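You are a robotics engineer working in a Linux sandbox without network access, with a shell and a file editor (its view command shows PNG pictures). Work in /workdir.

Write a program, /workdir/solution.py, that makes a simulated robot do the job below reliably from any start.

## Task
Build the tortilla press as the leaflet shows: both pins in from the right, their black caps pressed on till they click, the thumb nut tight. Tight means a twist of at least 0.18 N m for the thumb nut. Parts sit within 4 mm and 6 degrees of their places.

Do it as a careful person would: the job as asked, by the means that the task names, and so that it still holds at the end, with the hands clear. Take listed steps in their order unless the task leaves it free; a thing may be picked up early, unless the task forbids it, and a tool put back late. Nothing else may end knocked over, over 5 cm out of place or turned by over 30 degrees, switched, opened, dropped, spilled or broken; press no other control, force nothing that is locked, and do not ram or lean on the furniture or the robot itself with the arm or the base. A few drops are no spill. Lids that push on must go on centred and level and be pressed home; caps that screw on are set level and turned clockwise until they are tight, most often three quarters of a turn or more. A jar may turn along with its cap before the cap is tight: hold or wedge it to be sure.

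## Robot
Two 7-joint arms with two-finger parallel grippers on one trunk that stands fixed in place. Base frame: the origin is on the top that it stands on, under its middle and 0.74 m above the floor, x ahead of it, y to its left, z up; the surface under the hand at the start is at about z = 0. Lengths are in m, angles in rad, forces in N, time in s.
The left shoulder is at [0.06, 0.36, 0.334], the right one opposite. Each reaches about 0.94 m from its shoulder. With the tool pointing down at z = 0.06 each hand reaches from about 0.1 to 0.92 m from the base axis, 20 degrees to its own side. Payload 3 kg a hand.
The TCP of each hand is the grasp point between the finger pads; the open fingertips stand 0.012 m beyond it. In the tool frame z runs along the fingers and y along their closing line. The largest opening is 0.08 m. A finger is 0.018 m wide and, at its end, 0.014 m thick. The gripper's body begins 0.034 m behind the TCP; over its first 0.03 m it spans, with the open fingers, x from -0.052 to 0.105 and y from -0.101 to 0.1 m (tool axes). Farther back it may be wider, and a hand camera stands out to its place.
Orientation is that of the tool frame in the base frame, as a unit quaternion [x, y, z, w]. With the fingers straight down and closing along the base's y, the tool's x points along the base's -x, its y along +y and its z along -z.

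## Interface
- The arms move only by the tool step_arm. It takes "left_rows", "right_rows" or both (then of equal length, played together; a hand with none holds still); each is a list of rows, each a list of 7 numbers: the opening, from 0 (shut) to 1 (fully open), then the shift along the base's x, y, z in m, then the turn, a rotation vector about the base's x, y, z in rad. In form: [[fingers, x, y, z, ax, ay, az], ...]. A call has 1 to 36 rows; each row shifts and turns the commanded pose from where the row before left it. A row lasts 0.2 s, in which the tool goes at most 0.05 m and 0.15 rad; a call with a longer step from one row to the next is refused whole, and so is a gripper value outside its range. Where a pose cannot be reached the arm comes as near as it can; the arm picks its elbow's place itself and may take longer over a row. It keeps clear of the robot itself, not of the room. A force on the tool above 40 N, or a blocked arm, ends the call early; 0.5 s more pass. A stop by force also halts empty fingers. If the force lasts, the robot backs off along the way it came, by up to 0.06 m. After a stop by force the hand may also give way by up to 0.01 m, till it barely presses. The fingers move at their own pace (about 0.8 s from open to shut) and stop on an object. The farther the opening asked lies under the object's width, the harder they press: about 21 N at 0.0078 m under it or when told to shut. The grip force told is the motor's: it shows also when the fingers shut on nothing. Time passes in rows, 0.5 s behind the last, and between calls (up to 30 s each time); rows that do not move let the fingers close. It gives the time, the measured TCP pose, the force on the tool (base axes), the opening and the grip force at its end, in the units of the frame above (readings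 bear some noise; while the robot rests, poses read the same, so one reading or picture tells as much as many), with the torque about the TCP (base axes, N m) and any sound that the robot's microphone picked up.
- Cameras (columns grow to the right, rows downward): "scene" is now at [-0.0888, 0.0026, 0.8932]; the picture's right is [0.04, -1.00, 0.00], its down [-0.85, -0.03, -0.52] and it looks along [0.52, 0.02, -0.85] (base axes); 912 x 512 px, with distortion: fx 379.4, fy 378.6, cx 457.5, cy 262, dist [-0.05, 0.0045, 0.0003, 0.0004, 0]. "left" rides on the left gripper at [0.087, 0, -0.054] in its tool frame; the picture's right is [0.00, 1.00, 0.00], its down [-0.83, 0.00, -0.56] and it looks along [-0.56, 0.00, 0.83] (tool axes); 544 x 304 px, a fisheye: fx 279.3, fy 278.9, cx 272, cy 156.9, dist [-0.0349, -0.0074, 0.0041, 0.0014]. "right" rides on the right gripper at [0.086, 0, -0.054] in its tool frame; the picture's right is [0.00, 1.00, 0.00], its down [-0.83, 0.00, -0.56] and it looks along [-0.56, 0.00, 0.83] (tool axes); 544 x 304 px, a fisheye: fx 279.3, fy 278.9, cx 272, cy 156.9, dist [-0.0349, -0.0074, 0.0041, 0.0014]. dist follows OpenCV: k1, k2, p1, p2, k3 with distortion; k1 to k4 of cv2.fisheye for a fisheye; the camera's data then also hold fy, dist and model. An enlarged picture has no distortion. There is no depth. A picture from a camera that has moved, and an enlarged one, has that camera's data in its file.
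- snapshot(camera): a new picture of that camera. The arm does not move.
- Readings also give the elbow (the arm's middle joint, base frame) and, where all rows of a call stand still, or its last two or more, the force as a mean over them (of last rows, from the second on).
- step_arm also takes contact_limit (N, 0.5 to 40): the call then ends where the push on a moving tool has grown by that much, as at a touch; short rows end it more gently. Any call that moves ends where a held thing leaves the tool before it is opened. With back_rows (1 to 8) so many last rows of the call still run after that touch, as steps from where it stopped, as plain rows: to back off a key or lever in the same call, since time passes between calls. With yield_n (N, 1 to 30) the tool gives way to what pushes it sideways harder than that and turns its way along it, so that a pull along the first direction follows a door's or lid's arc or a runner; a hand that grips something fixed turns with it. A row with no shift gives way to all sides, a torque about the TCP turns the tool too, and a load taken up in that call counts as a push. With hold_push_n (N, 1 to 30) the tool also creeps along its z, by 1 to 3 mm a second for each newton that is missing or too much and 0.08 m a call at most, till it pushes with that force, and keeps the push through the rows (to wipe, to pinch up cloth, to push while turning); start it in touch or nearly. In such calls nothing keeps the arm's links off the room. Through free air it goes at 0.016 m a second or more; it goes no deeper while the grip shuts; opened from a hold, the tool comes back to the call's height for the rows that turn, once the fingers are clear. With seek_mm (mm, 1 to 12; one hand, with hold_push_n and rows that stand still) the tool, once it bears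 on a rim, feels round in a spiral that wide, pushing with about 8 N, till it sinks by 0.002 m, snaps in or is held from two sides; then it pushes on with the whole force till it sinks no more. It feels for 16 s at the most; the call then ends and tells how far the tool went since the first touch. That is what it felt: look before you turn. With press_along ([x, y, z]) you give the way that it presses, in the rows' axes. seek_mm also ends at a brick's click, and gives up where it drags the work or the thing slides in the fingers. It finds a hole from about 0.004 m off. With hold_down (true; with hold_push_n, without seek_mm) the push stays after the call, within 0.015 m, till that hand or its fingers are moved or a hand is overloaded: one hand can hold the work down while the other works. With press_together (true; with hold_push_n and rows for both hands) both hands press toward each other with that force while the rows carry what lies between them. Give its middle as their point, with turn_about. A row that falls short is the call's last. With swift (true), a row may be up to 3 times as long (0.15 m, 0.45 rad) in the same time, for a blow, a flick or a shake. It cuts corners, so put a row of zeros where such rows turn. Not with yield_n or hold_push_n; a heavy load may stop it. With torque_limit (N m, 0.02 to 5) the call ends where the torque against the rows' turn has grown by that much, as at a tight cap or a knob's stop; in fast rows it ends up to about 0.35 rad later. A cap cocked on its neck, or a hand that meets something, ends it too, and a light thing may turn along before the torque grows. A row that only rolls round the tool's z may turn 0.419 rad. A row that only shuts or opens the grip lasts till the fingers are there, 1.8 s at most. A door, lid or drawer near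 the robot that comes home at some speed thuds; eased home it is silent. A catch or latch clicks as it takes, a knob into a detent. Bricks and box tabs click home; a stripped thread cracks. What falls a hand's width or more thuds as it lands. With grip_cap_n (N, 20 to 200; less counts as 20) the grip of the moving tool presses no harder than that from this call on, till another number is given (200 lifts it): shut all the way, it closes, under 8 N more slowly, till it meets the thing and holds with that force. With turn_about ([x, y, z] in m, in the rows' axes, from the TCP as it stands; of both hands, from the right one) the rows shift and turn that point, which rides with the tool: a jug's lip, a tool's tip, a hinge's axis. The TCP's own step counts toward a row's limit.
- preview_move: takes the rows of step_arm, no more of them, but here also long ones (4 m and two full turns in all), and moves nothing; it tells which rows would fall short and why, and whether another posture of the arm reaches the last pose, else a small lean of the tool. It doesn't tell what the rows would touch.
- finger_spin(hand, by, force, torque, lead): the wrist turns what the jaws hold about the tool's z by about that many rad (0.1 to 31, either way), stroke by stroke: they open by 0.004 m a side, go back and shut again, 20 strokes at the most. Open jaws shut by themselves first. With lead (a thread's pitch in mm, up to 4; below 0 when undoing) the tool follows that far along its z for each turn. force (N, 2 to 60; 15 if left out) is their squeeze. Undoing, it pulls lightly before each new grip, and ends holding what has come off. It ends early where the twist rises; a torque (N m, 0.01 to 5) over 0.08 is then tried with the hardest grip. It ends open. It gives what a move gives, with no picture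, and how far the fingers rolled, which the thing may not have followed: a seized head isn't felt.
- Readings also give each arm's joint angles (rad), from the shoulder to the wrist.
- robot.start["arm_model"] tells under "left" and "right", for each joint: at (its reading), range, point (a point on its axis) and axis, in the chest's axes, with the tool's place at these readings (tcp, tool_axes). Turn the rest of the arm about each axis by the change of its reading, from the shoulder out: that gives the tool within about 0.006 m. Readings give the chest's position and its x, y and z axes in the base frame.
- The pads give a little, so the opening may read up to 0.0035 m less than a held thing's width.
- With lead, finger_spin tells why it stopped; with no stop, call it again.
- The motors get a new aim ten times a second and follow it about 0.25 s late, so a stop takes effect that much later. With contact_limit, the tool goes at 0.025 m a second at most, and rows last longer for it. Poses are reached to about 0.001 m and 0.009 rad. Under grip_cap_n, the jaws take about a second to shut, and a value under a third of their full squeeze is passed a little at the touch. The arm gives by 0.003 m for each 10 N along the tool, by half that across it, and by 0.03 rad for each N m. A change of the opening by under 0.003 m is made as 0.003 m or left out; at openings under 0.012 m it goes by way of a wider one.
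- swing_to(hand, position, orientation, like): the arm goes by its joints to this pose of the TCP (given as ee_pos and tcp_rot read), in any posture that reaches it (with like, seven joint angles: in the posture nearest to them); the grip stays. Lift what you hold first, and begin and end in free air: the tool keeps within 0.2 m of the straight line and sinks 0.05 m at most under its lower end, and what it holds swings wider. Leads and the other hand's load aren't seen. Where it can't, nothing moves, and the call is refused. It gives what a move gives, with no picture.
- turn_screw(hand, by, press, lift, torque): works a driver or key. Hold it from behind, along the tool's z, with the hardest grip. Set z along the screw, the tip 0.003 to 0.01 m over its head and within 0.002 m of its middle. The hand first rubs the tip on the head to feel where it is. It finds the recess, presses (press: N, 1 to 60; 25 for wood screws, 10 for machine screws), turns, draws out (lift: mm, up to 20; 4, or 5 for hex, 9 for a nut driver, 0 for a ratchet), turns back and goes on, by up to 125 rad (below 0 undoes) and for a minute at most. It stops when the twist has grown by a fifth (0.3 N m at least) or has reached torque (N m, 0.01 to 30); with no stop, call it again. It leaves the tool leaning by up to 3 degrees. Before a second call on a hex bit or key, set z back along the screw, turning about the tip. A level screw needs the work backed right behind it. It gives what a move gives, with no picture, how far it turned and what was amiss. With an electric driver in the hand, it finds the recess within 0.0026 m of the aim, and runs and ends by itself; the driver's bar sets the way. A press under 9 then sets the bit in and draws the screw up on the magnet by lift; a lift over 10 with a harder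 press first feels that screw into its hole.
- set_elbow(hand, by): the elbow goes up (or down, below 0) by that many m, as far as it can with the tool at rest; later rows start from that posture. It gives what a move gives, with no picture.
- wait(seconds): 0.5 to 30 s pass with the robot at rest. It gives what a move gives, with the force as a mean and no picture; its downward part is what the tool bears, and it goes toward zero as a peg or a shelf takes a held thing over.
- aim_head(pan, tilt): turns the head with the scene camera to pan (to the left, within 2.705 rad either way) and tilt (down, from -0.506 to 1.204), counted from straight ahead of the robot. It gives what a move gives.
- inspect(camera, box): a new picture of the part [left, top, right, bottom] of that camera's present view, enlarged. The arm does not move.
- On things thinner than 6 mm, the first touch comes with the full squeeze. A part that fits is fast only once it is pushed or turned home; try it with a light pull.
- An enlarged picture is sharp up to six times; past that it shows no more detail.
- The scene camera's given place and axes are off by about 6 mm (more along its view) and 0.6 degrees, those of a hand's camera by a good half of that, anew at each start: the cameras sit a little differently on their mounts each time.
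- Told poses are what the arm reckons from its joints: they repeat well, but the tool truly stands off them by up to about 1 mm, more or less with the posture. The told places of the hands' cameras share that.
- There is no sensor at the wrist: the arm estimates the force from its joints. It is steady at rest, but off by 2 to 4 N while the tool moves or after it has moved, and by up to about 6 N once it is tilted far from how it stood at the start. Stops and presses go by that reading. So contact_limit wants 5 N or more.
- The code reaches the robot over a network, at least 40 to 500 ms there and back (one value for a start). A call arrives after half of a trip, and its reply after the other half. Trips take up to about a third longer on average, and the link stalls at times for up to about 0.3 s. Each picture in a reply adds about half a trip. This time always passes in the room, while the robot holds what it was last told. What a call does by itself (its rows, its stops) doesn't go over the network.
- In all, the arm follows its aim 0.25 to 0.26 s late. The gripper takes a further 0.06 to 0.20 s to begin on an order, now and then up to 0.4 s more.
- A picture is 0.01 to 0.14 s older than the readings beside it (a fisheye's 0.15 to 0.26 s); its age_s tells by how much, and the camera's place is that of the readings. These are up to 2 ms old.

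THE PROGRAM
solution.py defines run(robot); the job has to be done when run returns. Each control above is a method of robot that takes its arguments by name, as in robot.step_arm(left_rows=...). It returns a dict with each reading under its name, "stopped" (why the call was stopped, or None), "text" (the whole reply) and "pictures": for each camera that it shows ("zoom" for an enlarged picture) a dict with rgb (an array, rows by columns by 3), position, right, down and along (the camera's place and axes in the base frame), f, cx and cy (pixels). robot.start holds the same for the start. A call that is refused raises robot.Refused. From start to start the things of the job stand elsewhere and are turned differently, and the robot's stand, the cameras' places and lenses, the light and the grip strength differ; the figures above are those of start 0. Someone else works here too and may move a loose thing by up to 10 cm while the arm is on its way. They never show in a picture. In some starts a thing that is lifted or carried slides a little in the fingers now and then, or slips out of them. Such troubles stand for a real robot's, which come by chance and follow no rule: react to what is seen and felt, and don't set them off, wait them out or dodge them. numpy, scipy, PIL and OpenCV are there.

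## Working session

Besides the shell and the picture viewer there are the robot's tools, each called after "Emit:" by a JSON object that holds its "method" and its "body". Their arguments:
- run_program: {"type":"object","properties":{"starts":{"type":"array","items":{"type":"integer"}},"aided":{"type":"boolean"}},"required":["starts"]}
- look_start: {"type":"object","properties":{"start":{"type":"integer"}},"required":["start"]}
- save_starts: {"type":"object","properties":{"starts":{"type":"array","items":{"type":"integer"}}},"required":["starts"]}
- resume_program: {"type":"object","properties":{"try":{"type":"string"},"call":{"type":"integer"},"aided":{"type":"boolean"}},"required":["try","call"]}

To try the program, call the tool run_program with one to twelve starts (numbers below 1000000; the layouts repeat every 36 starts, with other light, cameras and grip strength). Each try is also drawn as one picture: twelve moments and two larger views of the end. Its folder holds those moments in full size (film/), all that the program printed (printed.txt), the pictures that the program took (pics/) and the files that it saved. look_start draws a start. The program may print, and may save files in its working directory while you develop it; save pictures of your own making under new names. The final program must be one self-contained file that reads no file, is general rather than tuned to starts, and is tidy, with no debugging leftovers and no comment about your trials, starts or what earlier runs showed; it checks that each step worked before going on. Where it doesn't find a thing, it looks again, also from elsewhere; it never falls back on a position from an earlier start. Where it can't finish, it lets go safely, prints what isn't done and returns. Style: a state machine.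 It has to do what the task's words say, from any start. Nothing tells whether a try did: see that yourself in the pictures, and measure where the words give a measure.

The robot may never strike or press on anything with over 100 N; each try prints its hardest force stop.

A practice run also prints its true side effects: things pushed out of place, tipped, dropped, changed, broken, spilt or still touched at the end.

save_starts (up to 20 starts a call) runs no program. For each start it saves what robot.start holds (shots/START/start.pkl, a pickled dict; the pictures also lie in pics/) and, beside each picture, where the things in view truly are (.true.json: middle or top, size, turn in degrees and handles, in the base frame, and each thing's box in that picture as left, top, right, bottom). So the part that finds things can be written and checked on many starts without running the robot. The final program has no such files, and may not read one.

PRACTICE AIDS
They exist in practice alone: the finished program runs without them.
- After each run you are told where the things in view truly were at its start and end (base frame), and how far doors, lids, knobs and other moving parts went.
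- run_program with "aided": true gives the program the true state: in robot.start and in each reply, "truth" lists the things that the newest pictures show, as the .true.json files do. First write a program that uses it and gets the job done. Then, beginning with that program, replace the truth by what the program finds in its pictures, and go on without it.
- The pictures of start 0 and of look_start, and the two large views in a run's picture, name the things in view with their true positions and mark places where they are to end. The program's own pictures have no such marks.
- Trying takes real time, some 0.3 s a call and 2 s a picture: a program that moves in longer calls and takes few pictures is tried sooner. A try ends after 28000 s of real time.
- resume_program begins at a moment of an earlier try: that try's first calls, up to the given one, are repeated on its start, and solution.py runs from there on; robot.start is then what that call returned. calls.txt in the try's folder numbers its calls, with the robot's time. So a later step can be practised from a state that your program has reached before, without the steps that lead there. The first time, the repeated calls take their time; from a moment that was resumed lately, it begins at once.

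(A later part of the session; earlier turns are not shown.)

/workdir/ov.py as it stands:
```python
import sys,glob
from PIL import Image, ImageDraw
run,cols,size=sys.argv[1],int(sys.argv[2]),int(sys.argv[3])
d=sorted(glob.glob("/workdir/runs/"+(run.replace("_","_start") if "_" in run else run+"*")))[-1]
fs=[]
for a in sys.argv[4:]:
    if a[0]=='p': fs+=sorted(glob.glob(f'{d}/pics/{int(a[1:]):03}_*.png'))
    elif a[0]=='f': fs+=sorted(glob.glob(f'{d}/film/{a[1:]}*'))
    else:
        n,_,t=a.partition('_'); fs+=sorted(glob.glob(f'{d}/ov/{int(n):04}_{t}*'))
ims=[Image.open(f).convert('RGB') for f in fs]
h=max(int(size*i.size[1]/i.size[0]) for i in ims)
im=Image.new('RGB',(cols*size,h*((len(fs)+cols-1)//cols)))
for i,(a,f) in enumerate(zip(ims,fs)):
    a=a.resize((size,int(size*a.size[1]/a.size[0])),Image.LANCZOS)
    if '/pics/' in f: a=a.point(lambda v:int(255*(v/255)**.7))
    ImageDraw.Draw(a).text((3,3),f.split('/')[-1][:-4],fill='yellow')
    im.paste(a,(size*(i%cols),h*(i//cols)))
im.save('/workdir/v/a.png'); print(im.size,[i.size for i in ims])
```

```bash
cd /workdir; ls runs/047_start91/ov | sed -n '/048[0-9]/,/0505/p' | tr '\n' ' '; python3 ov.py 047_91 4 400 488_find0 488_find1 488_find2 $(ls runs/047_start91/ov | sed -n '/049[0-9]/,/0505/p' | head -5 | sed 's/.jpg//;s/^0//'); sed -n 135,420p src/40_find.py
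```

```text
0488_find0.jpg 0488_find1.jpg 0488_see.jpg 0499_find0.jpg 0499_find1.jpg 0499_find2.jpg 0505_find0.jpg (1600, 800) [(544, 544), (544, 544), (912, 514), (912, 514), (912, 514), (544, 544)]
        direction = np.round(np.arctan2(2 * xy, xx - yy) / (2 * np.pi) * DIRECTIONS).astype(np.int8) % DIRECTIONS
        sharp = [(strength * (direction == k)).astype(np.uint8) for k in range(DIRECTIONS)]
        self.edges = [np.maximum(sharp[k], np.maximum(sharp[k - 1], sharp[(k + 1) % DIRECTIONS]) // 4 * 3)
                      for k in range(DIRECTIONS)]

    def cells(self, points):
        """Where points appear on the chart."""
        flat = self.eye[:2] + (points[..., :2] - self.eye[:2]) * self.eye[2] / (self.eye[2] - points[..., 2:])
        return (flat - self.low) / self.PITCH

    def indices(self, points):
        cells = np.clip(np.round(self.cells(points)), 0, self.size - 1).astype(np.int32)
        return cells[..., 0] + cells[..., 1] * self.size[0]

    def outlines(self, things):
        return [cv2.convexHull(np.round(self.cells(apply(thing.pose, hull))).astype(np.int32))
                for thing in things for hull in thing.shape.hulls]

    def unexplained(self, things):
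        """The part of the chart that is shown and isn't taken up by these things."""
        mask = self.shown.astype(np.uint8)
        for outline in self.outlines(things):
            cv2.fillConvexPoly(mask, outline, 0)
        return mask

    def prepare(self, kind, step, known):
        """Lay out what the search for that kind looks up: edges by direction, then its colour.
        The outlines of known things count for less."""
        spread = np.ones((max(int(step / self.PITCH) | 1, 3),) * 2, np.uint8)
        colour = (255 * likeness(self.tones, kind.tone) * self.shown).astype(np.uint8)
        fading = cv2.polylines(np.zeros(colour.shape, np.uint8), self.outlines(known), True, 1, 2)
        self.maps = np.stack([cv2.dilate(e >> fading, spread) for e in self.edges] + [colour])

    def hints(self, kind, places, things):
        """How much each place looks like such a thing, by its colour and by edges near it."""
        width = 2 * int(1.3 * kind.shape.solids.halves[0].min() / self.PITCH) + 5
        free = self.unexplained([thing for thing in things if thing.kind.holds])
        busy = cv2.dilate(np.max(self.edges, 0) * free, np.ones((width, width), np.uint8))
        indices = self.indices(places)
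        return np.minimum(self.maps[-1].take(indices) * 2.0, busy.take(indices)) * free.take(indices) / 255

    def scores(self, kind, places, rotations, thorough):
        """How well such a thing would match in each turn (rows) at each place (columns)."""
        middle, indices = places.mean(0), self.indices(places)[:, None]
        scores = []
        for rotation in rotations:
            pose = frame(middle, rotation)
            if not (thorough and scores):
                eye = apply(inverse(pose), self.eye)
                local, tangents, _ = kind.shape.outline(eye)
                keep = np.arange(0, len(local), max(1, len(local) // (140 if thorough else 36)))
                if thorough:
                    lifted = local[keep] + 0.4 * MM * unit(eye - local[keep])
                    keep = keep[~kind.shape.solids.grown(-0.15 * MM).hide(lifted, eye)]
                local = np.concatenate([local[keep], local[keep] + MM * tangents[keep], kind.shape.core[::2], [0 * Z]])
            cells = self.cells(apply(pose, local))
            edge, ahead, core = np.split(cells[:-1] - cells[-1], [len(keep), 2 * len(keep)])
            layers = np.round((np.arctan2(*(ahead - edge).T[::-1]) / np.pi + 0.5) * DIRECTIONS) % DIRECTIONS
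            layers = np.r_[layers, np.full(len(core), DIRECTIONS)]
            columns, rows = np.round(np.concatenate([edge, core])).T
            offsets = (columns + (rows + layers * self.size[1]) * self.size[0]).astype(np.int32)
            weights = np.repeat(np.float32([0.7 / len(edge), 0.3 / len(core)]) / 255, [len(edge), len(core)])
            scores.append(self.maps.take(indices + offsets, mode='clip') @ weights)
        return np.array(scores)


class Rod:
    """A long thing that lies with one side up, reduced to its depth and breadth at stations along its axis."""

    PITCH = 2.5 * MM

    def __init__(self, kind, up):
        self.kind, self.axes = kind, np.array([kind.axis, np.cross(up, kind.axis), up])
        along, across, above = self.axes @ kind.shape.skin[:, 0].T
        self.stations, spacing = np.linspace(along.min() + 2 * MM, along.max() - 2 * MM, 16, retstep=True)
        slabs = np.abs(along - self.stations[:, None]) < max(spacing / 2, 6 * MM)
        self.depths, self.breadths = (-above * slabs).max(1), (across * slabs).max(1)

    def lying(self, ground):
        """The height and slope in which it comes to rest on the ground under its stations (columns)."""
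        needed, (behind, ahead) = ground + self.depths, np.split(self.stations, 2)
        slopes = (needed[:, None, 8:] - needed[:, :8, None]) / (ahead - behind[:, None])
        heights = (needed[:, :8, None] - slopes * behind[:, None]).reshape(len(ground), -1)
        return heights.max(1), slopes.reshape(len(ground), -1)[np.arange(len(ground)), heights.argmax(1)]

    def marks(self, chart, middles, rotations):
        """For each pose: how strong the edges are on its two sides and how like its colour is,
        summed over the stations that the chart shows; and the number of those."""
        axes = rotations[..., 0]
        sides = unit(cross(axes, middles - chart.eye))
        _, across, above = np.einsum('ni,nij->jn', sides, rotations)[..., None]
        widths = np.linalg.norm([across * self.breadths, above * self.depths], 1 + self.kind.turned, 0)[..., None]
        spine = middles[:, None] + self.stations[:, None] * axes[:, None]
        x, y = (chart.cells(spine[:, -1]) - chart.cells(spine[:, 0])).T
        layers = np.round((np.arctan2(y, x) / np.pi + 0.5) * DIRECTIONS).astype(int)[:, None] % DIRECTIONS
        cells = [chart.indices(spine + side * widths * sides[:, None]) + layers * chart.shown.size for side in (-1, 1)]
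        middle = chart.indices(spine)
        shown = chart.shown.take(middle)
        marks = [chart.maps.take(cells[0]), chart.maps.take(cells[1]), chart.maps[-1].take(middle), 255]
        return np.array([(mark * shown).sum(1) for mark in marks]) / 255

    def scores(self, charts, middles, rotations):
        left, right, colour, count = sum(self.marks(chart, middles, rotations) for chart in charts)
        return (0.8 * np.sqrt(left * right) + 0.2 * colour) / (count + 6)

    def sharpen(self, charts, pose):
        """The best pose close to a rough one, with its score."""
        middle, rotation, random = pose[:3, 3], pose[:3, :3] @ self.axes.T, np.random.default_rng(0)
        spans = np.abs(self.axes) @ self.kind.spans
        for spread in np.array([6, 6, 4, 3, 2, 1]) * MM:
            steps = np.r_[np.zeros((1, 6)), random.normal(0, spread, (1200, 6))]
            middles = middle + steps[:, :3] @ rotation.T
            rotations = rotation @ Rotation.from_rotvec(steps[:, 3:] / spans).as_matrix()
            scores = self.scores(charts, middles, rotations)
            middle, rotation = middles[scores.argmax()], rotations[scores.argmax()]
        return scores.max(), frame(middle, rotation @ self.axes)

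    def scan(self, charts, things, low, high):
        """The best poses, with their scores, in which it could lie on or across the things."""
        corner, pitch = low - self.kind.radius, self.PITCH
        relief = np.zeros(np.ceil((high - corner + self.kind.radius) / pitch).astype(int)[::-1] + 1, np.float32)
        hulls = [apply(thing.pose, hull) for thing in things for hull in thing.shape.hulls]
        for hull in sorted((hull for hull in hulls if hull[:, 2].max() < 0.14), key=lambda hull: hull[:, 2].max()):
            outline = cv2.convexHull(np.round((hull[:, :2] - corner) / pitch).astype(np.int32))
            cv2.fillConvexPoly(relief, outline, hull[:, 2].max())
        relief = cv2.dilate(relief, np.ones((int(1.4 * self.breadths.min() / pitch) | 1,) * 2, np.uint8))
        reach = np.linalg.norm(high - low) / 2
        grid = np.mgrid[-reach:reach:3 * pitch, -reach:reach:pitch, 0:1].reshape(3, -1).T
        for yaw in np.arange(0, 2 * np.pi, 1.4 * pitch / self.kind.radius):
            along, across, _ = turn(Z * yaw).T
            middles = grid @ turn(Z * yaw).T + np.r_[(low + high) / 2, 0]
            middles = middles[((low <= middles[:, :2]) & (middles[:, :2] <= high)).all(1)]
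            cells = np.round((middles[:, None, :2] + self.stations[:, None] * along[:2] - corner) / pitch).astype(int)
            middles[:, 2], slopes = self.lying(relief[cells[..., 1], cells[..., 0]])
            axes = unit(along + slopes[:, None] * Z)
            rotations = np.stack([axes, np.broadcast_to(across, axes.shape), cross(axes, across)], -1)
            scores = self.scores(charts, middles, rotations) * (np.abs(slopes) < 1)
            for best in np.argsort(-scores)[:3]:
                yield scores[best], frame(middles[best], rotations[best] @ self.axes)


def likeliest_first(guesses):
    return sorted(guesses, key=lambda guess: -guess[0])


def distinct(guesses, kind):
    """The poses of the likeliest guesses, without those that are much like an earlier one."""
    poses = []
    for _, pose in likeliest_first(guesses)[:8 * GUESSES]:
        if all(np.abs(step_between(pose, other) / np.repeat([kind.step, 0.3], 3)).max() > 1 for other in poses):
            poses.append(pose)
    return poses


def in_line_with(thing, views, screen):
    """Other likely poses of a rod on the same line: slid along it, and either way round or else rolled."""
    kind = thing.kind

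    def merit(pose):
        other = Thing(kind, pose)
        return promise(other, views, screen) + head_bonus(other, views, screen) - clash(other, screen)

    def best(poses):
        return sorted(poses, key=merit)[-3:]

    slid = [thing.pose @ frame(kind.axis * shift) for shift in np.arange(-30, 31, 3) * MM]
    if kind.turned:
        return best(slid) + best(pose @ kind.lookalikes[0] for pose in slid)
    pose = max(slid, key=merit)
    return best(pose @ spin(kind.axis, roll * DEG) for roll in range(-90, 90, 15))


class Search:
    """Looks for things in a set of views, within a part of the table: for those that rest flat, or else `leaning`.
    `tips` are poses that are tried in any case."""

    def __init__(self, world, views, low=TABLE[0], high=TABLE[1], doubt=LOCKED, leaning=False, tips=()):
        self.world, self.views, self.low, self.high = world, views, np.array(low), np.array(high)
        self.doubt, self.leaning, self.tips = doubt, leaning, tips

    @cached_property
    def charts(self):
        standpoints = {}
        for view in self.views:
            standpoints.setdefault(id(view.stance), []).append(view)
        return [Chart(group, self.low - 0.17, self.high + 0.17) for group in standpoints.values()]

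    def places(self, kind, up):
        """Where the middle of such a thing could be, resting on the table or on what is known."""
        xs, ys = (np.arange(a, b, kind.step) for a, b in zip(self.low, self.high))
        grid = np.stack([*np.meshgrid(xs, ys), np.zeros((len(ys), len(xs)))], -1)
        heights = np.zeros(grid.shape[:2], int)
        for thing in self.world.things:
            if kind.holds:
                for pose, half in zip(thing.solids.poses, thing.solids.halves):
                    inside = (np.abs((grid - pose[:3, 3]) @ pose[:3, :2]) < half[:2]).all(-1)
                    if pose[2, 2] > 0.99:
                        heights[inside] = np.maximum(heights[inside], round((pose[2, 3] + half[2]) / (2 * MM)))
        width = 2 * int(0.7 * kind.radius / kind.step) + 1
        places = []
        if self.doubt > MM:
            return np.concatenate([grid.reshape(-1, 3) + Z * self.doubt * k for k in (-1.5, 0, 1.5)])
        for level in np.unique(heights[heights < 30]):
            near = cv2.dilate((heights == level).astype(np.uint8), np.ones((width, width), np.uint8)) > 0
            lift = kind.resting(up, Z * 2 * MM * level, 0)[:3, 3]
            places.append(grid[(near | self.leaning) & (heights * 2 * MM <= lift[2] + MM)] + lift)
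        return np.concatenate(places)

    def guesses(self, kind):
        """Rough poses for such a thing, the likeliest first."""
        across = self.leaning and kind in RODS
        known = self.world.things if across or kind is DOWEL else []
        for chart in self.charts:
            chart.prepare(kind, Rod.PITCH if across else kind.step, known)
        if across:
            rods = [Rod(kind, up) for up in kind.rests]
            rough = [guess for rod in rods for guess in rod.scan(self.charts, self.world.things, self.low, self.high)]
            found = [rods[0].sharpen(self.charts, pose) for pose in distinct(rough, kind)[:GUESSES]]
        else:
            rough = [(score - 0.004 * rank, pose) for up in (kind.leans if self.leaning else kind.rests)
                     for rank, (score, pose) in enumerate(likeliest_first(self.scan(kind, up)))]
            for chart in self.charts:
                chart.prepare(kind, kind.step / 3, known)
            found = [self.sharpen(kind, pose) for _, pose in likeliest_first(rough)[:GUESSES]]
        return distinct(found, kind)

    def seen_from(self, kind, places):
        """For each chart (rows), whether it shows each place."""
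        seen = np.array([chart.shown.take(chart.indices(places)) for chart in self.charts])
        if kind.holds:
            screen = self.world.screen()
            seen &= [~Solids.join([screen, chart.screen]).hide(places, chart.eye) for chart in self.charts]
        return seen

    def scores(self, kind, places, rotations, seen, thorough=False):
        scores = np.zeros((len(rotations), len(places)), np.float32)
        for chart, shown in zip(self.charts, seen):
            if shown.any():
                scores[:, shown] += chart.scores(kind, places[shown], rotations, thorough)
        return scores / (seen.sum(0) + 0.3)

    def scan(self, kind, up):
        """The best poses, with their scores, among all places and all turns about the upright."""
        flat = kind.corners - np.outer(kind.corners @ up, up)
        count = int(np.ceil(2 * np.pi * np.linalg.norm(flat, axis=1).max() / (1.5 * kind.step)))
        yaws = np.arange(1 if kind.turned and up[2] else count) * 2 * np.pi / count
        if any(abs(up @ twin[:3, :3] @ up - 1) < 1e-6 for twin in kind.twins[1:]):
            yaws = yaws[yaws < np.pi]
        rotations = [kind.resting(up, 0 * Z, yaw)[:3, :3] for yaw in yaws]
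        places = self.places(kind, up)
        hints = np.array([chart.hints(kind, places, self.world.things) if kind.holds else np.ones(len(places))
                          for chart in self.charts])
        places, hints = places[hints.max(0) > 0.5], hints[:, hints.max(0) > 0.5]
        tile = np.clip(0.8 * kind.step / np.ptp(kind.corners @ up), 0.05, 0.3) if kind.holds else 0.3
        tiles = np.round(places / (tile, tile, 0.02)) @ (1, 100, 10000)
        for label in np.unique(tiles):
            group = places[tiles == label]
            seen = self.seen_from(kind, group)
            keep = (hints[:, tiles == label] * seen).sum(0) > 0.5 * np.maximum(seen.sum(0), 1)
            scores = self.scores(kind, group[keep], rotations, seen[:, keep])
            for _ in range(3):
                if scores.max(initial=0) > 0.2:
                    turned, i = np.unravel_index(scores.argmax(), scores.shape)
                    yield scores[turned, i], frame(group[keep][i], rotations[turned])
                    scores[:, np.linalg.norm(group[keep, :2] - group[keep][i, :2], axis=1) < 3 * kind.step] = 0

    def sharpen(self, kind, pose):
        """The best pose close to a rough one, with its score."""
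        offsets = np.arange(-4, 5) * kind.step / 3
        lowest = apply(pose, kind.corners)[:, 2].min()
        lifts = [k * 6 * MM for k in (0, -1, -2, 1) if k == 0 or kind.holds and lowest + k * 6 * MM > -MM]
        places = pose[:3, 3] + np.stack(np.meshgrid(offsets, offsets, lifts), -1).reshape(-1, 3)
        yaws = [0] if kind.turned and abs(pose[2, 2]) > 0.9 else offsets[[4, 1, 2, 3, 5, 6, 7]] * 1.3 / kind.radius
        rotations = [turn(Z * yaw) @ pose[:3, :3] for yaw in yaws]
        seen = self.seen_from(kind, pose[None, :3, 3]).repeat(len(places), 1)
        scores = self.scores(kind, places, rotations, seen, True)
        turned, i = np.unravel_index(scores.argmax(), scores.shape)
        return scores[turned, i], frame(places[i], rotations[turned])

    def settle(self, kind, pose, reach=None, limber=1):
        """Fit such a thing from that pose on; gives it with its score."""
        screen = self.world.solids()
        thing = Thing(kind, pose)
        views = choose_views(self.views, thing, screen)
        matches, reach = [Match(view, thing) for view in views], reach or 0.5 * kind.step + 2 * MM
        thing.believe((0.02, 0.02, self.doubt), (self.doubt, self.doubt, 10 * DEG))
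```

View /workdir/v/a.png

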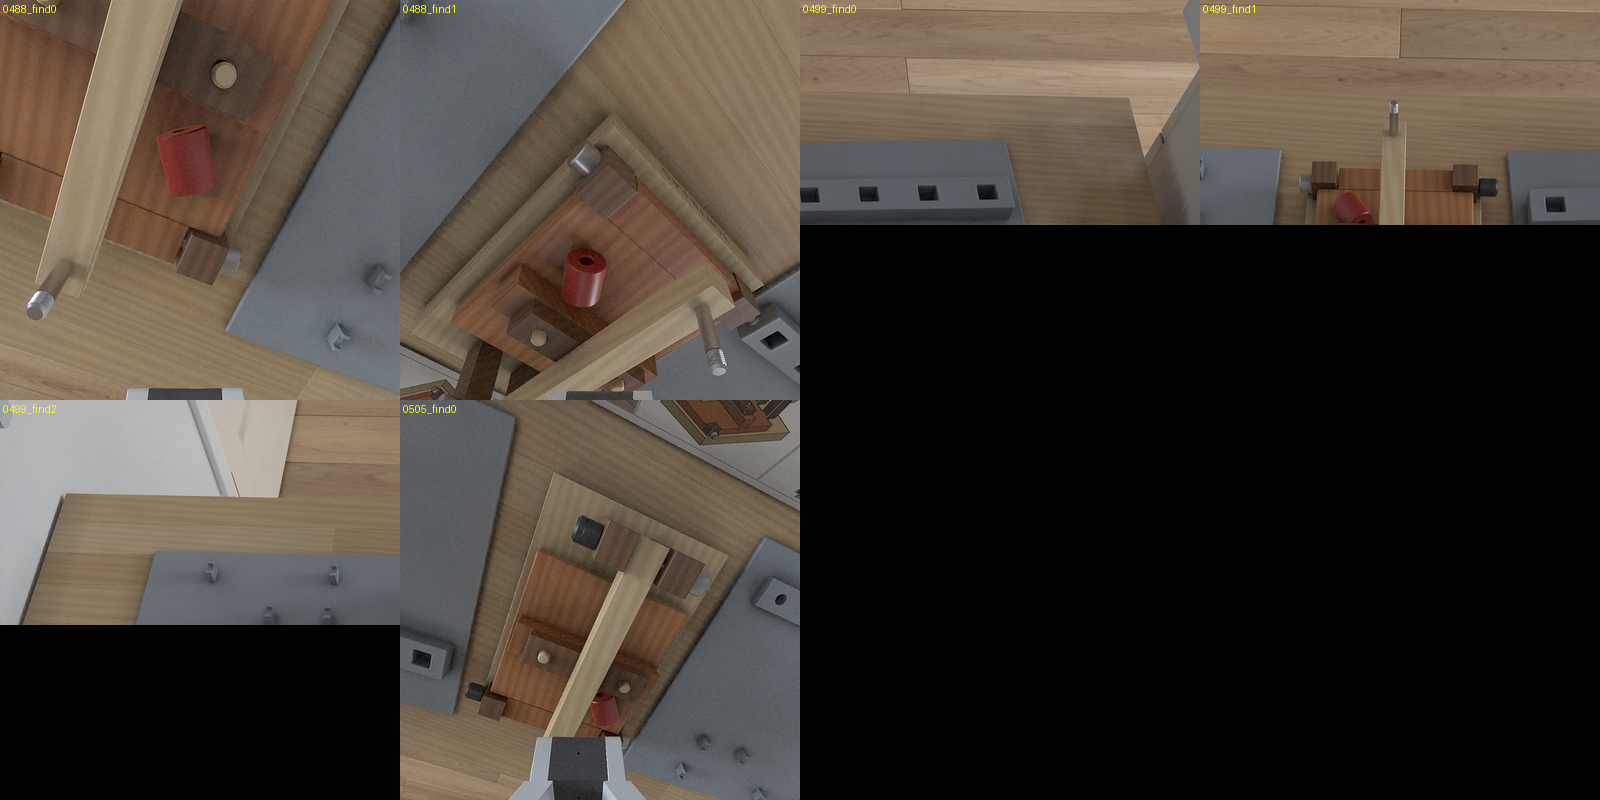

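```bash
cd /workdir; sed -n 420,545p src/40_find.py; ./lg.sh 047_90 "INJECT drop lever" 14 210; grep -n "find \|resight\|== #" runs/047_start90/log.txt | sed -n '/search .lever/,/carry .lever/p' | cut -c1-200 | awk 'NR<8 || /== #/ || !/MISSING/' | head -40
```

```text
        thing.believe((0.02, 0.02, self.doubt), (self.doubt, self.doubt, 10 * DEG))
        fit(matches, [thing], screen, reach * np.array([1, 0.7]))
        if kind.holds:
            thing.believe(3 * MM, limber * 12 * DEG * np.minimum(1, 25 * MM / kind.spans), thing.pose[:3, :3])
        fit(matches, [thing], screen, reach * np.array([0.6, 0.4, 0.28, 0.2]))
        return self.rated(thing)

    def rated(self, thing):
        world, kind = self.world, thing.kind
        screen = world.screen() if kind.holds else world.solids()
        rivals = [other for other in world.things if other.solids.distances(thing.position[None]).min() < 0.06]
        views = choose_views(self.views, thing, screen)
        edges, colour, worth = support(thing, views, screen, max(MM, 0.009 * kind.radius), rivals if kind is DOWEL else None)
        thing.score = edges * min(1, 0.5 + colour) * min(1, 0.6 + 0.25 * worth) + head_bonus(thing, views, screen)
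        if kind.holds:
            seated = any(np.linalg.norm(seat[:3, 3] - thing.position) < 4 * MM for seat in world.seats(kind))
            thing.score += 0.22 * seated - world.distrust(thing)
            thing.score *= clash(thing, world.solids()) <= (0.55 if seated else 0)
        return thing

    def polished(self, thing):
        """The best fit among the thing, its look-alikes and some leaning poses."""
        kind, screen, others = thing.kind, self.world.solids(), []

        def best_of(first, poses):
            return max([first, *(self.settle(kind, pose, limber=2) for pose in poses)], key=lambda other: other.score)

        if kind in RODS and thing.score < 0.8:
            thing = best_of(thing, in_line_with(thing, choose_views(self.views, thing, screen), screen))
        elif kind.holds and thing.score < SURE:
            others = [nudged(thing.pose, np.r_[0, 0, MM, 22 * DEG * axis]) for axis in (X, Y, -X, -Y)]
        best = best_of(thing, [thing.pose @ alike for alike in kind.lookalikes] + others)
        again = self.settle(kind, best.pose, 2 * MM, limber=2)
        return again if again.score > best.score - 0.03 else best

    def candidates(self, kind):
        """Fitted poses for such a thing: in the seats that are made for it, and wherever else it seems to be."""
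        seats = [*self.world.seats(kind), *self.tips]
        found = [self.settle(kind, seat, 2 * MM) for seat in seats]
        if sum(thing.score > SURE for thing in found) < self.wanted.count(kind):
            for pose in self.guesses(kind):
                found.append(self.settle(kind, pose))
                sure = [thing.position for thing in found if thing.score > SURE]
                apart = sum(all(np.linalg.norm(p - q) > 10 * MM for q in sure[:i]) for i, p in enumerate(sure))
                if len(found) >= len(seats) + (3 if apart >= self.wanted.count(kind) else 14 if kind.holds else 4):
                    break
        return found

    def find(self, kinds, least=SURE):
        """Look for these things and add to the world those that score that much; gives the kinds that weren't
        found. The candidates that are left over stay in `leads`."""
        self.wanted, self.leads = list(kinds), []
        for kind in dict.fromkeys(kinds):
            self.leads = self.accept(self.leads + self.candidates(kind), SURE)
        return self.admit(least)

    def admit(self, least):
        """Take in the leads that score that much; gives the kinds that are still missing."""
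        self.leads = self.accept(self.leads, least)
        return self.wanted

    def accept(self, pool, least):
        """Take the best candidates into the world, as far as they score that much; gives the others."""
        while pool := sorted((c for c in pool if c.kind in self.wanted and c.score > 0.2), key=lambda c: c.score):
            best = pool[-1]
            if best.score < least - 0.2:
                break
            if not best.fitted:
                pool[-1] = self.polished(best)
                pool[-1].fitted = True
            elif best.score < least:
                break
            else:
                self.world.things.append(best)
                self.wanted.remove(best.kind)
                reach = best.kind.radius + 0.03
                pool = [self.rated(c) if np.linalg.norm(c.position - best.position) < reach + c.kind.radius else c
                        for c in pool[:-1]]
        return pool


def choose_views(views, thing, screen):
    """From each standpoint the view that shows the most of the thing; for a large one, all that show it."""
    core = apply(thing.pose, thing.shape.core)
    best = {}
    for view in views:
        share = view.contains(view.project(core), 6).mean()
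        key = id(view.stance) if thing.kind.radius < 0.07 else id(view)
        if share > 0.2 and (share, view.f) > best.get(key, (0, 0))[:2]:
            best[key] = share, view.f, view
    return [view for _, _, view in best.values() if in_sight(view, core, screen).mean() > 0.2]


def sight_base(views, low, high):
    """Where the press base seems to be to a camera whose seat isn't known yet; None if it isn't seen."""
    search = Search(World(), views, low, high, doubt=8 * MM)
    fits = [search.settle(BASE, shifted(pose, share * (views[0].eye - pose[:3, 3])))
            for pose in search.guesses(BASE)[:4] for share in (-0.01, 0, 0.01)]
    best = max(fits, key=lambda thing: thing.score, default=None)
    return search.polished(best) if best and best.score > PLAIN else None


def calibrate(views, fixtures, reaches, sightings=()):
    """Adjust the cameras' seats and the places of flat fixtures until all views agree.

    `sightings` tell for some views where they showed the first fixture; the fit starts from there."""
    for thing in fixtures:
        thing.pose = thing.kind.resting(Z, thing.position * (1, 1, 0), np.arctan2(*thing.pose[1::-1, 0]))
        thing.believe((0.02, 0.02, 0.1 * MM), (0.02 * DEG, 0.02 * DEG, 2 * DEG))
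    for view, seen in sightings:
        change = fixtures[0].pose @ inverse(seen)
        view.stance.pose = frame(view.stance.position + apply(change, view.eye) - view.eye,
                                 change[:3, :3] @ view.stance.pose[:3, :3])
    matches = [Match(view, thing) for thing in fixtures for view in choose_views(views, thing, Solids())]
    free = {id(e): e for view, thing in matches for e in (thing, view.mount, view.stance)}
    fit(matches, list(free.values()), Solids(), np.array(reaches) * MM)


def take_white(views, base):
    """Note the tone in which each camera shows the top of the press base."""
    points = apply(base.pose, np.mgrid[-80:81:20, -60:61:20, 33:34].reshape(3, -1).T * MM)
    for white in {id(view.white): view.white for view in views}.values():
        samples = [tones_at(view, points[seen]) for view in views if view.white is white
                   for seen in [in_sight(view, points, Solids())] if seen.any()]
        if samples:
            white[:] = np.median(np.concatenate(samples), 0)
INJECT drop lever [545.7 48.8 173. ]
 #351 t544 l 1r [0. 0. 0.] -> [567.4 52.2 176.8] F[0.2 0.1 1.3] w33.8 
 #352 t545 l 1r [0. 0. 0.] -> [567.4 52.2 176.7] F[0.2 0.1 1.3] w0.0 G29 
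PRINT Trouble: injected lever
== #352 recover [lever]
== #352 verify [lever]
 register 0.71 373/550 600/821 d [-0. 1.1 -0.3] [-0. -0. 0.] at [531.3 24.4 -0.7] head [0.2 0.3 0.1]
 confirm lever 0.15 0.19/0.29/0.8 0.24/0.03/0.6 off [0. 0. 0.] [0. 0. 0.]
 register 0.67 532/871 665/912 d [-0.6 0.7 0.3] [0. 0. 0.2] at [530.7 25.1 -0.3] head [-0.1 0.9 -0.2]
 confirm lever 0.21 0.27/0.25/1.0 0.22/0.28/1.0 off [0. 0. 0.] [0. 0. 0.]
 register 0.70 586/869 663/908 d [0.3 -0.6 0.5] [-0. -0. -0.2] at [530.9 24.6 0.2] head [0.3 0.5 0.3]
 confirm lever 0.17 0.19/0.29/1.0 0.22/0.28/1.0 off [0. 0. 0.] [0. 0. 0.]
PRINT The lever is not seen in its place
== #362 search [lever]
427:== #362 search [lever] real 1041 cpu 191
430:   resight lever False 0.90 d [0. 0. 0.] [0. 0. 0.] at [545.7  49.2  98.9] [-0.  0.  1.]
431:   find 0s  MISSING ['lever'] leads
432:   find 5s  MISSING ['lever'] leads lever 0.46 [552 130   9] lever 0.43 [510 106  39] lever 0.43 [521 131   9]
434:   find 7s  MISSING ['lever'] leads lever 0.31 [483 -61  43]
437:   find 7s  MISSING ['lever'] leads lever 0.40 [768  43  16] lever 0.31 [542 126  11] lever 0.22 [732 -50  12]
440:   find 6s  MISSING ['lever'] leads lever 0.41 [432 -68   9] lever 0.40 [446  97  43] lever 0.35 [448 131  11]
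538:== #556 recover [lever] real 1558 cpu 342
539:== #556 search [lever] real 1558 cpu 342
597:   find 4s lever 1.06 [773  43  11]  
598:== #666 choose [lever] real 1794 cpu 424
600:== #666 approach [lever] real 1806 cpu 435
603:   resight lever True 1.01 d [-0.3 -0.1  0.1] [-0.3 -0.  -0. ] at [772.7  43.3  11. ] [-0.26  0.97 -0.  ]
605:   resight lever True 0.99 d [ 0.  -0.1  0.1] [-0.  0.  0.] at [772.7  43.2  11.1] [-0.26  0.97 -0.  ]
606:== #672 grasp [lever] real 1819 cpu 436
610:== #675 carry [lever] real 1823 cpu 436
639:== #700 search [lever] real 1865 cpu 445
642:   resight lever True 0.67 d [ 0.8  1.2 -2.3] [ -84.1 -137.5    1.6] at [ 488.3 -281.3   19.6] [-0.03 -0.02 -1.  ]
643:   find 1s lever 0.88 [ 487 -283   19]  
644:== #706 choose [lever] real 1876 cpu 447
646:== #706 approach [lever] real 1876 cpu 447
649:   resight lever True 0.83 d [ 1.   1.6 -2. ] [0.3 0.1 0.1] at [ 488.1 -281.1   17. ] [-0. -0.  1.]
651:   resight lever True 0.88 d [ 0.2 -0.1  0. ] [-0.  0.  0.] at [ 488.3 -281.2   17. ] [0. 0. 1.]
652:== #712 grasp [lever] real 1884 cpu 448
656:== #715 carry [lever] real 1887 cpu 448
```

```bash
cd /workdir; sed -n 430,600p runs/047_start90/log.txt | grep "find " | cut -c1-150 | grep -n " 7[0-9][0-9] \|\[ *7[0-9][0-9]" ; ls runs/047_start90/ov | sed -n '/036[0-9]/,/0395/p' | tr '\n' ' '; python3 ov.py 047_90 3 530 $(ls runs/047_start90/ov | grep find | sed -n '/036[0-9]/,/0392/p' | sed -n '3,11p' | sed 's/.jpg//;s/^0//')
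```

```text
4:   find 7s  MISSING ['lever'] leads lever 0.40 [768  43  16] lever 0.31 [542 126  11] lever 0.22 [732 -50  12]
9:   find 7s  MISSING ['lever'] leads lever 0.52 [704 136  72] lever 0.39 [721 142  18] lever 0.36 [615 133  70]
18:   find 2s  MISSING ['lever'] leads lever 0.38 [821 332  10] lever 0.33 [796 330  10] lever 0.31 [782 319  12]
19:   find 3s  MISSING ['lever'] leads lever 0.34 [ 711 -382   10] lever 0.29 [ 765 -393   23] lever 0.27 [ 757 -392   12]
24:   find 4s  MISSING ['lever'] leads lever 0.41 [ 741 -120   42] lever 0.33 [ 730 -136   31] lever 0.33 [ 794 -120   17]
37:   find 3s  MISSING ['lever'] leads lever 0.37 [806 147  12] lever 0.35 [807 182  11] lever 0.34 [740 170  49]
38:   find 1s  MISSING ['lever'] leads lever 0.27 [ 740 -120   42] lever 0.23 [ 771 -157   11] lever 0.20 [ 714 -106   10]
39:   find 5s  MISSING ['lever'] leads lever 0.28 [ 801 -190   13] lever 0.27 [ 740 -120   42]
45:   find 2s  MISSING ['lever'] leads lever 0.41 [ 718 -399   17] lever 0.38 [ 710 -387   23] lever 0.35 [ 648 -428   11]
46:   find 2s  MISSING ['lever'] leads lever 0.35 [678 429  13] lever 0.29 [684 428  23] lever 0.23 [720 387  10]
47:   find 0s  MISSING ['lever'] leads lever 0.27 [ 713 -380   17]
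58:   find 4s lever 1.06 [773  43  11]  
0362_conf.jpg 0362_head.jpg 0362_reg.jpg 0368_find0.jpg 0368_find1.jpg 0368_see.jpg 0379_find0.jpg 0379_find1.jpg 0379_find2.jpg 0385_find0.jpg 0385_find1.jpg 0391_find0.jpg 0391_find1.jpg 0399_find0.jpg 0399_find1.jpg 0405_find0.jpg 0405_find1.jpg 0413_find0.jpg 0413_find1.jpg 0413_find2.jpg 0419_find0.jpg 0419_find1.jpg 0425_find0.jpg 0425_find1.jpg 0433_find0.jpg 0433_find1.jpg 0439_find0.jpg 0439_find1.jpg 0447_find0.jpg 0447_find1.jpg 0456_find0.jpg 0456_find1.jpg 0462_find0.jpg 0462_find1.jpg 0468_find0.jpg 0468_find1.jpg 0476_find0.jpg 0476_find1.jpg 0484_find0.jpg 0484_find1.jpg 0492_find0.jpg 0492_find1.jpg 0498_find0.jpg 0498_find1.jpg 0504_find0.jpg 0504_find1.jpg 0512_find0.jpg 0512_find1.jpg 0520_find0.jpg 0520_find1.jpg 0526_find0.jpg 0526_find1.jpg 0534_find0.jpg 0534_find1.jpg 0542_find0.jpg 0542_find1.jpg 0548_find0.jpg 0548_find1.jpg 0556_find0.jpg 0556_find1.jpg 0567_find0.jpg 0567_find1.jpg 0567_find2.jpg 0573_find0.jpg 0573_find1.jpg 0581_find0.jpg 0581_find1.jpg 0589_find0.jpg 0589_find1.jpg 0595_find0.jpg 0595_find1.jpg 0603_find0.jpg 0603_find1.jpg 0611_find0.jpg 0611_find1.jpg 0619_find0.jpg 0619_find1.jpg 0625_find0.jpg 0625_find1.jpg 0634_find0.jpg 0634_find1.jpg 0642_find0.jpg 0642_find1.jpg 0651_find0.jpg 0651_find1.jpg 0660_find0.jpg 0660_find1.jpg 0666_find0.jpg 0666_find1.jpg 0670_see.jpg 0672_see.jpg 0676_load.jpg 0680_load.jpg 0691_see.jpg 0693_see.jpg 0706_find0.jpg 0706_find1.jpg 0706_see.jpg 0710_see.jpg 0712_see.jpg 0716_load.jpg 0719_load.jpg 0720_head.jpg 0720_reg.jpg 0722_load.jpg 0723_head.jpg 0723_reg.jpg 0729_conf.jpg 0729_head.jpg 0729_reg.jpg 0735_see.jpg 0737_see.jpg 0741_load.jpg 0744_load.jpg 0745_conf.jpg 0745_head.jpg 0745_reg.jpg 0747_load.jpg 0748_conf.jpg 0748_head.jpg 0748_reg.jpg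 0759_conf.jpg 0759_head.jpg 0759_reg.jpg 0765_see.jpg 0767_see.jpg 0771_load.jpg 0780_load.jpg 0781_conf.jpg 0781_head.jpg 0781_reg.jpg 0783_load.jpg 0784_conf.jpg 0784_head.jpg 0784_reg.jpg 0786_load.jpg 0787_conf.jpg 0787_head.jpg 0787_reg.jpg 0798_conf.jpg 0798_head.jpg 0798_reg.jpg 0804_see.jpg 0806_see.jpg 0810_load.jpg 0813_load.jpg 0814_conf.jpg 0814_head.jpg 0814_reg.jpg 0816_load.jpg 0817_conf.jpg 0817_head.jpg 0817_reg.jpg 0824_conf.jpg 0824_head.jpg 0824_reg.jpg 0828_see.jpg 0830_see.jpg 0834_load.jpg 0843_see.jpg 0847_see.jpg 0849_see.jpg 0853_load.jpg 0856_load.jpg 0857_conf.jpg 0857_head.jpg 0857_reg.jpg 0859_load.jpg 0860_conf.jpg 0860_head.jpg 0860_reg.jpg 0866_conf.jpg 0866_head.jpg 0866_reg.jpg 1050_conf.jpg 1050_head.jpg 1050_reg.jpg (1590, 1590) [(912, 514), (912, 514), (912, 514), (544, 544), (544, 544), (544, 544), (544, 544), (544, 544), (544, 544)]
```

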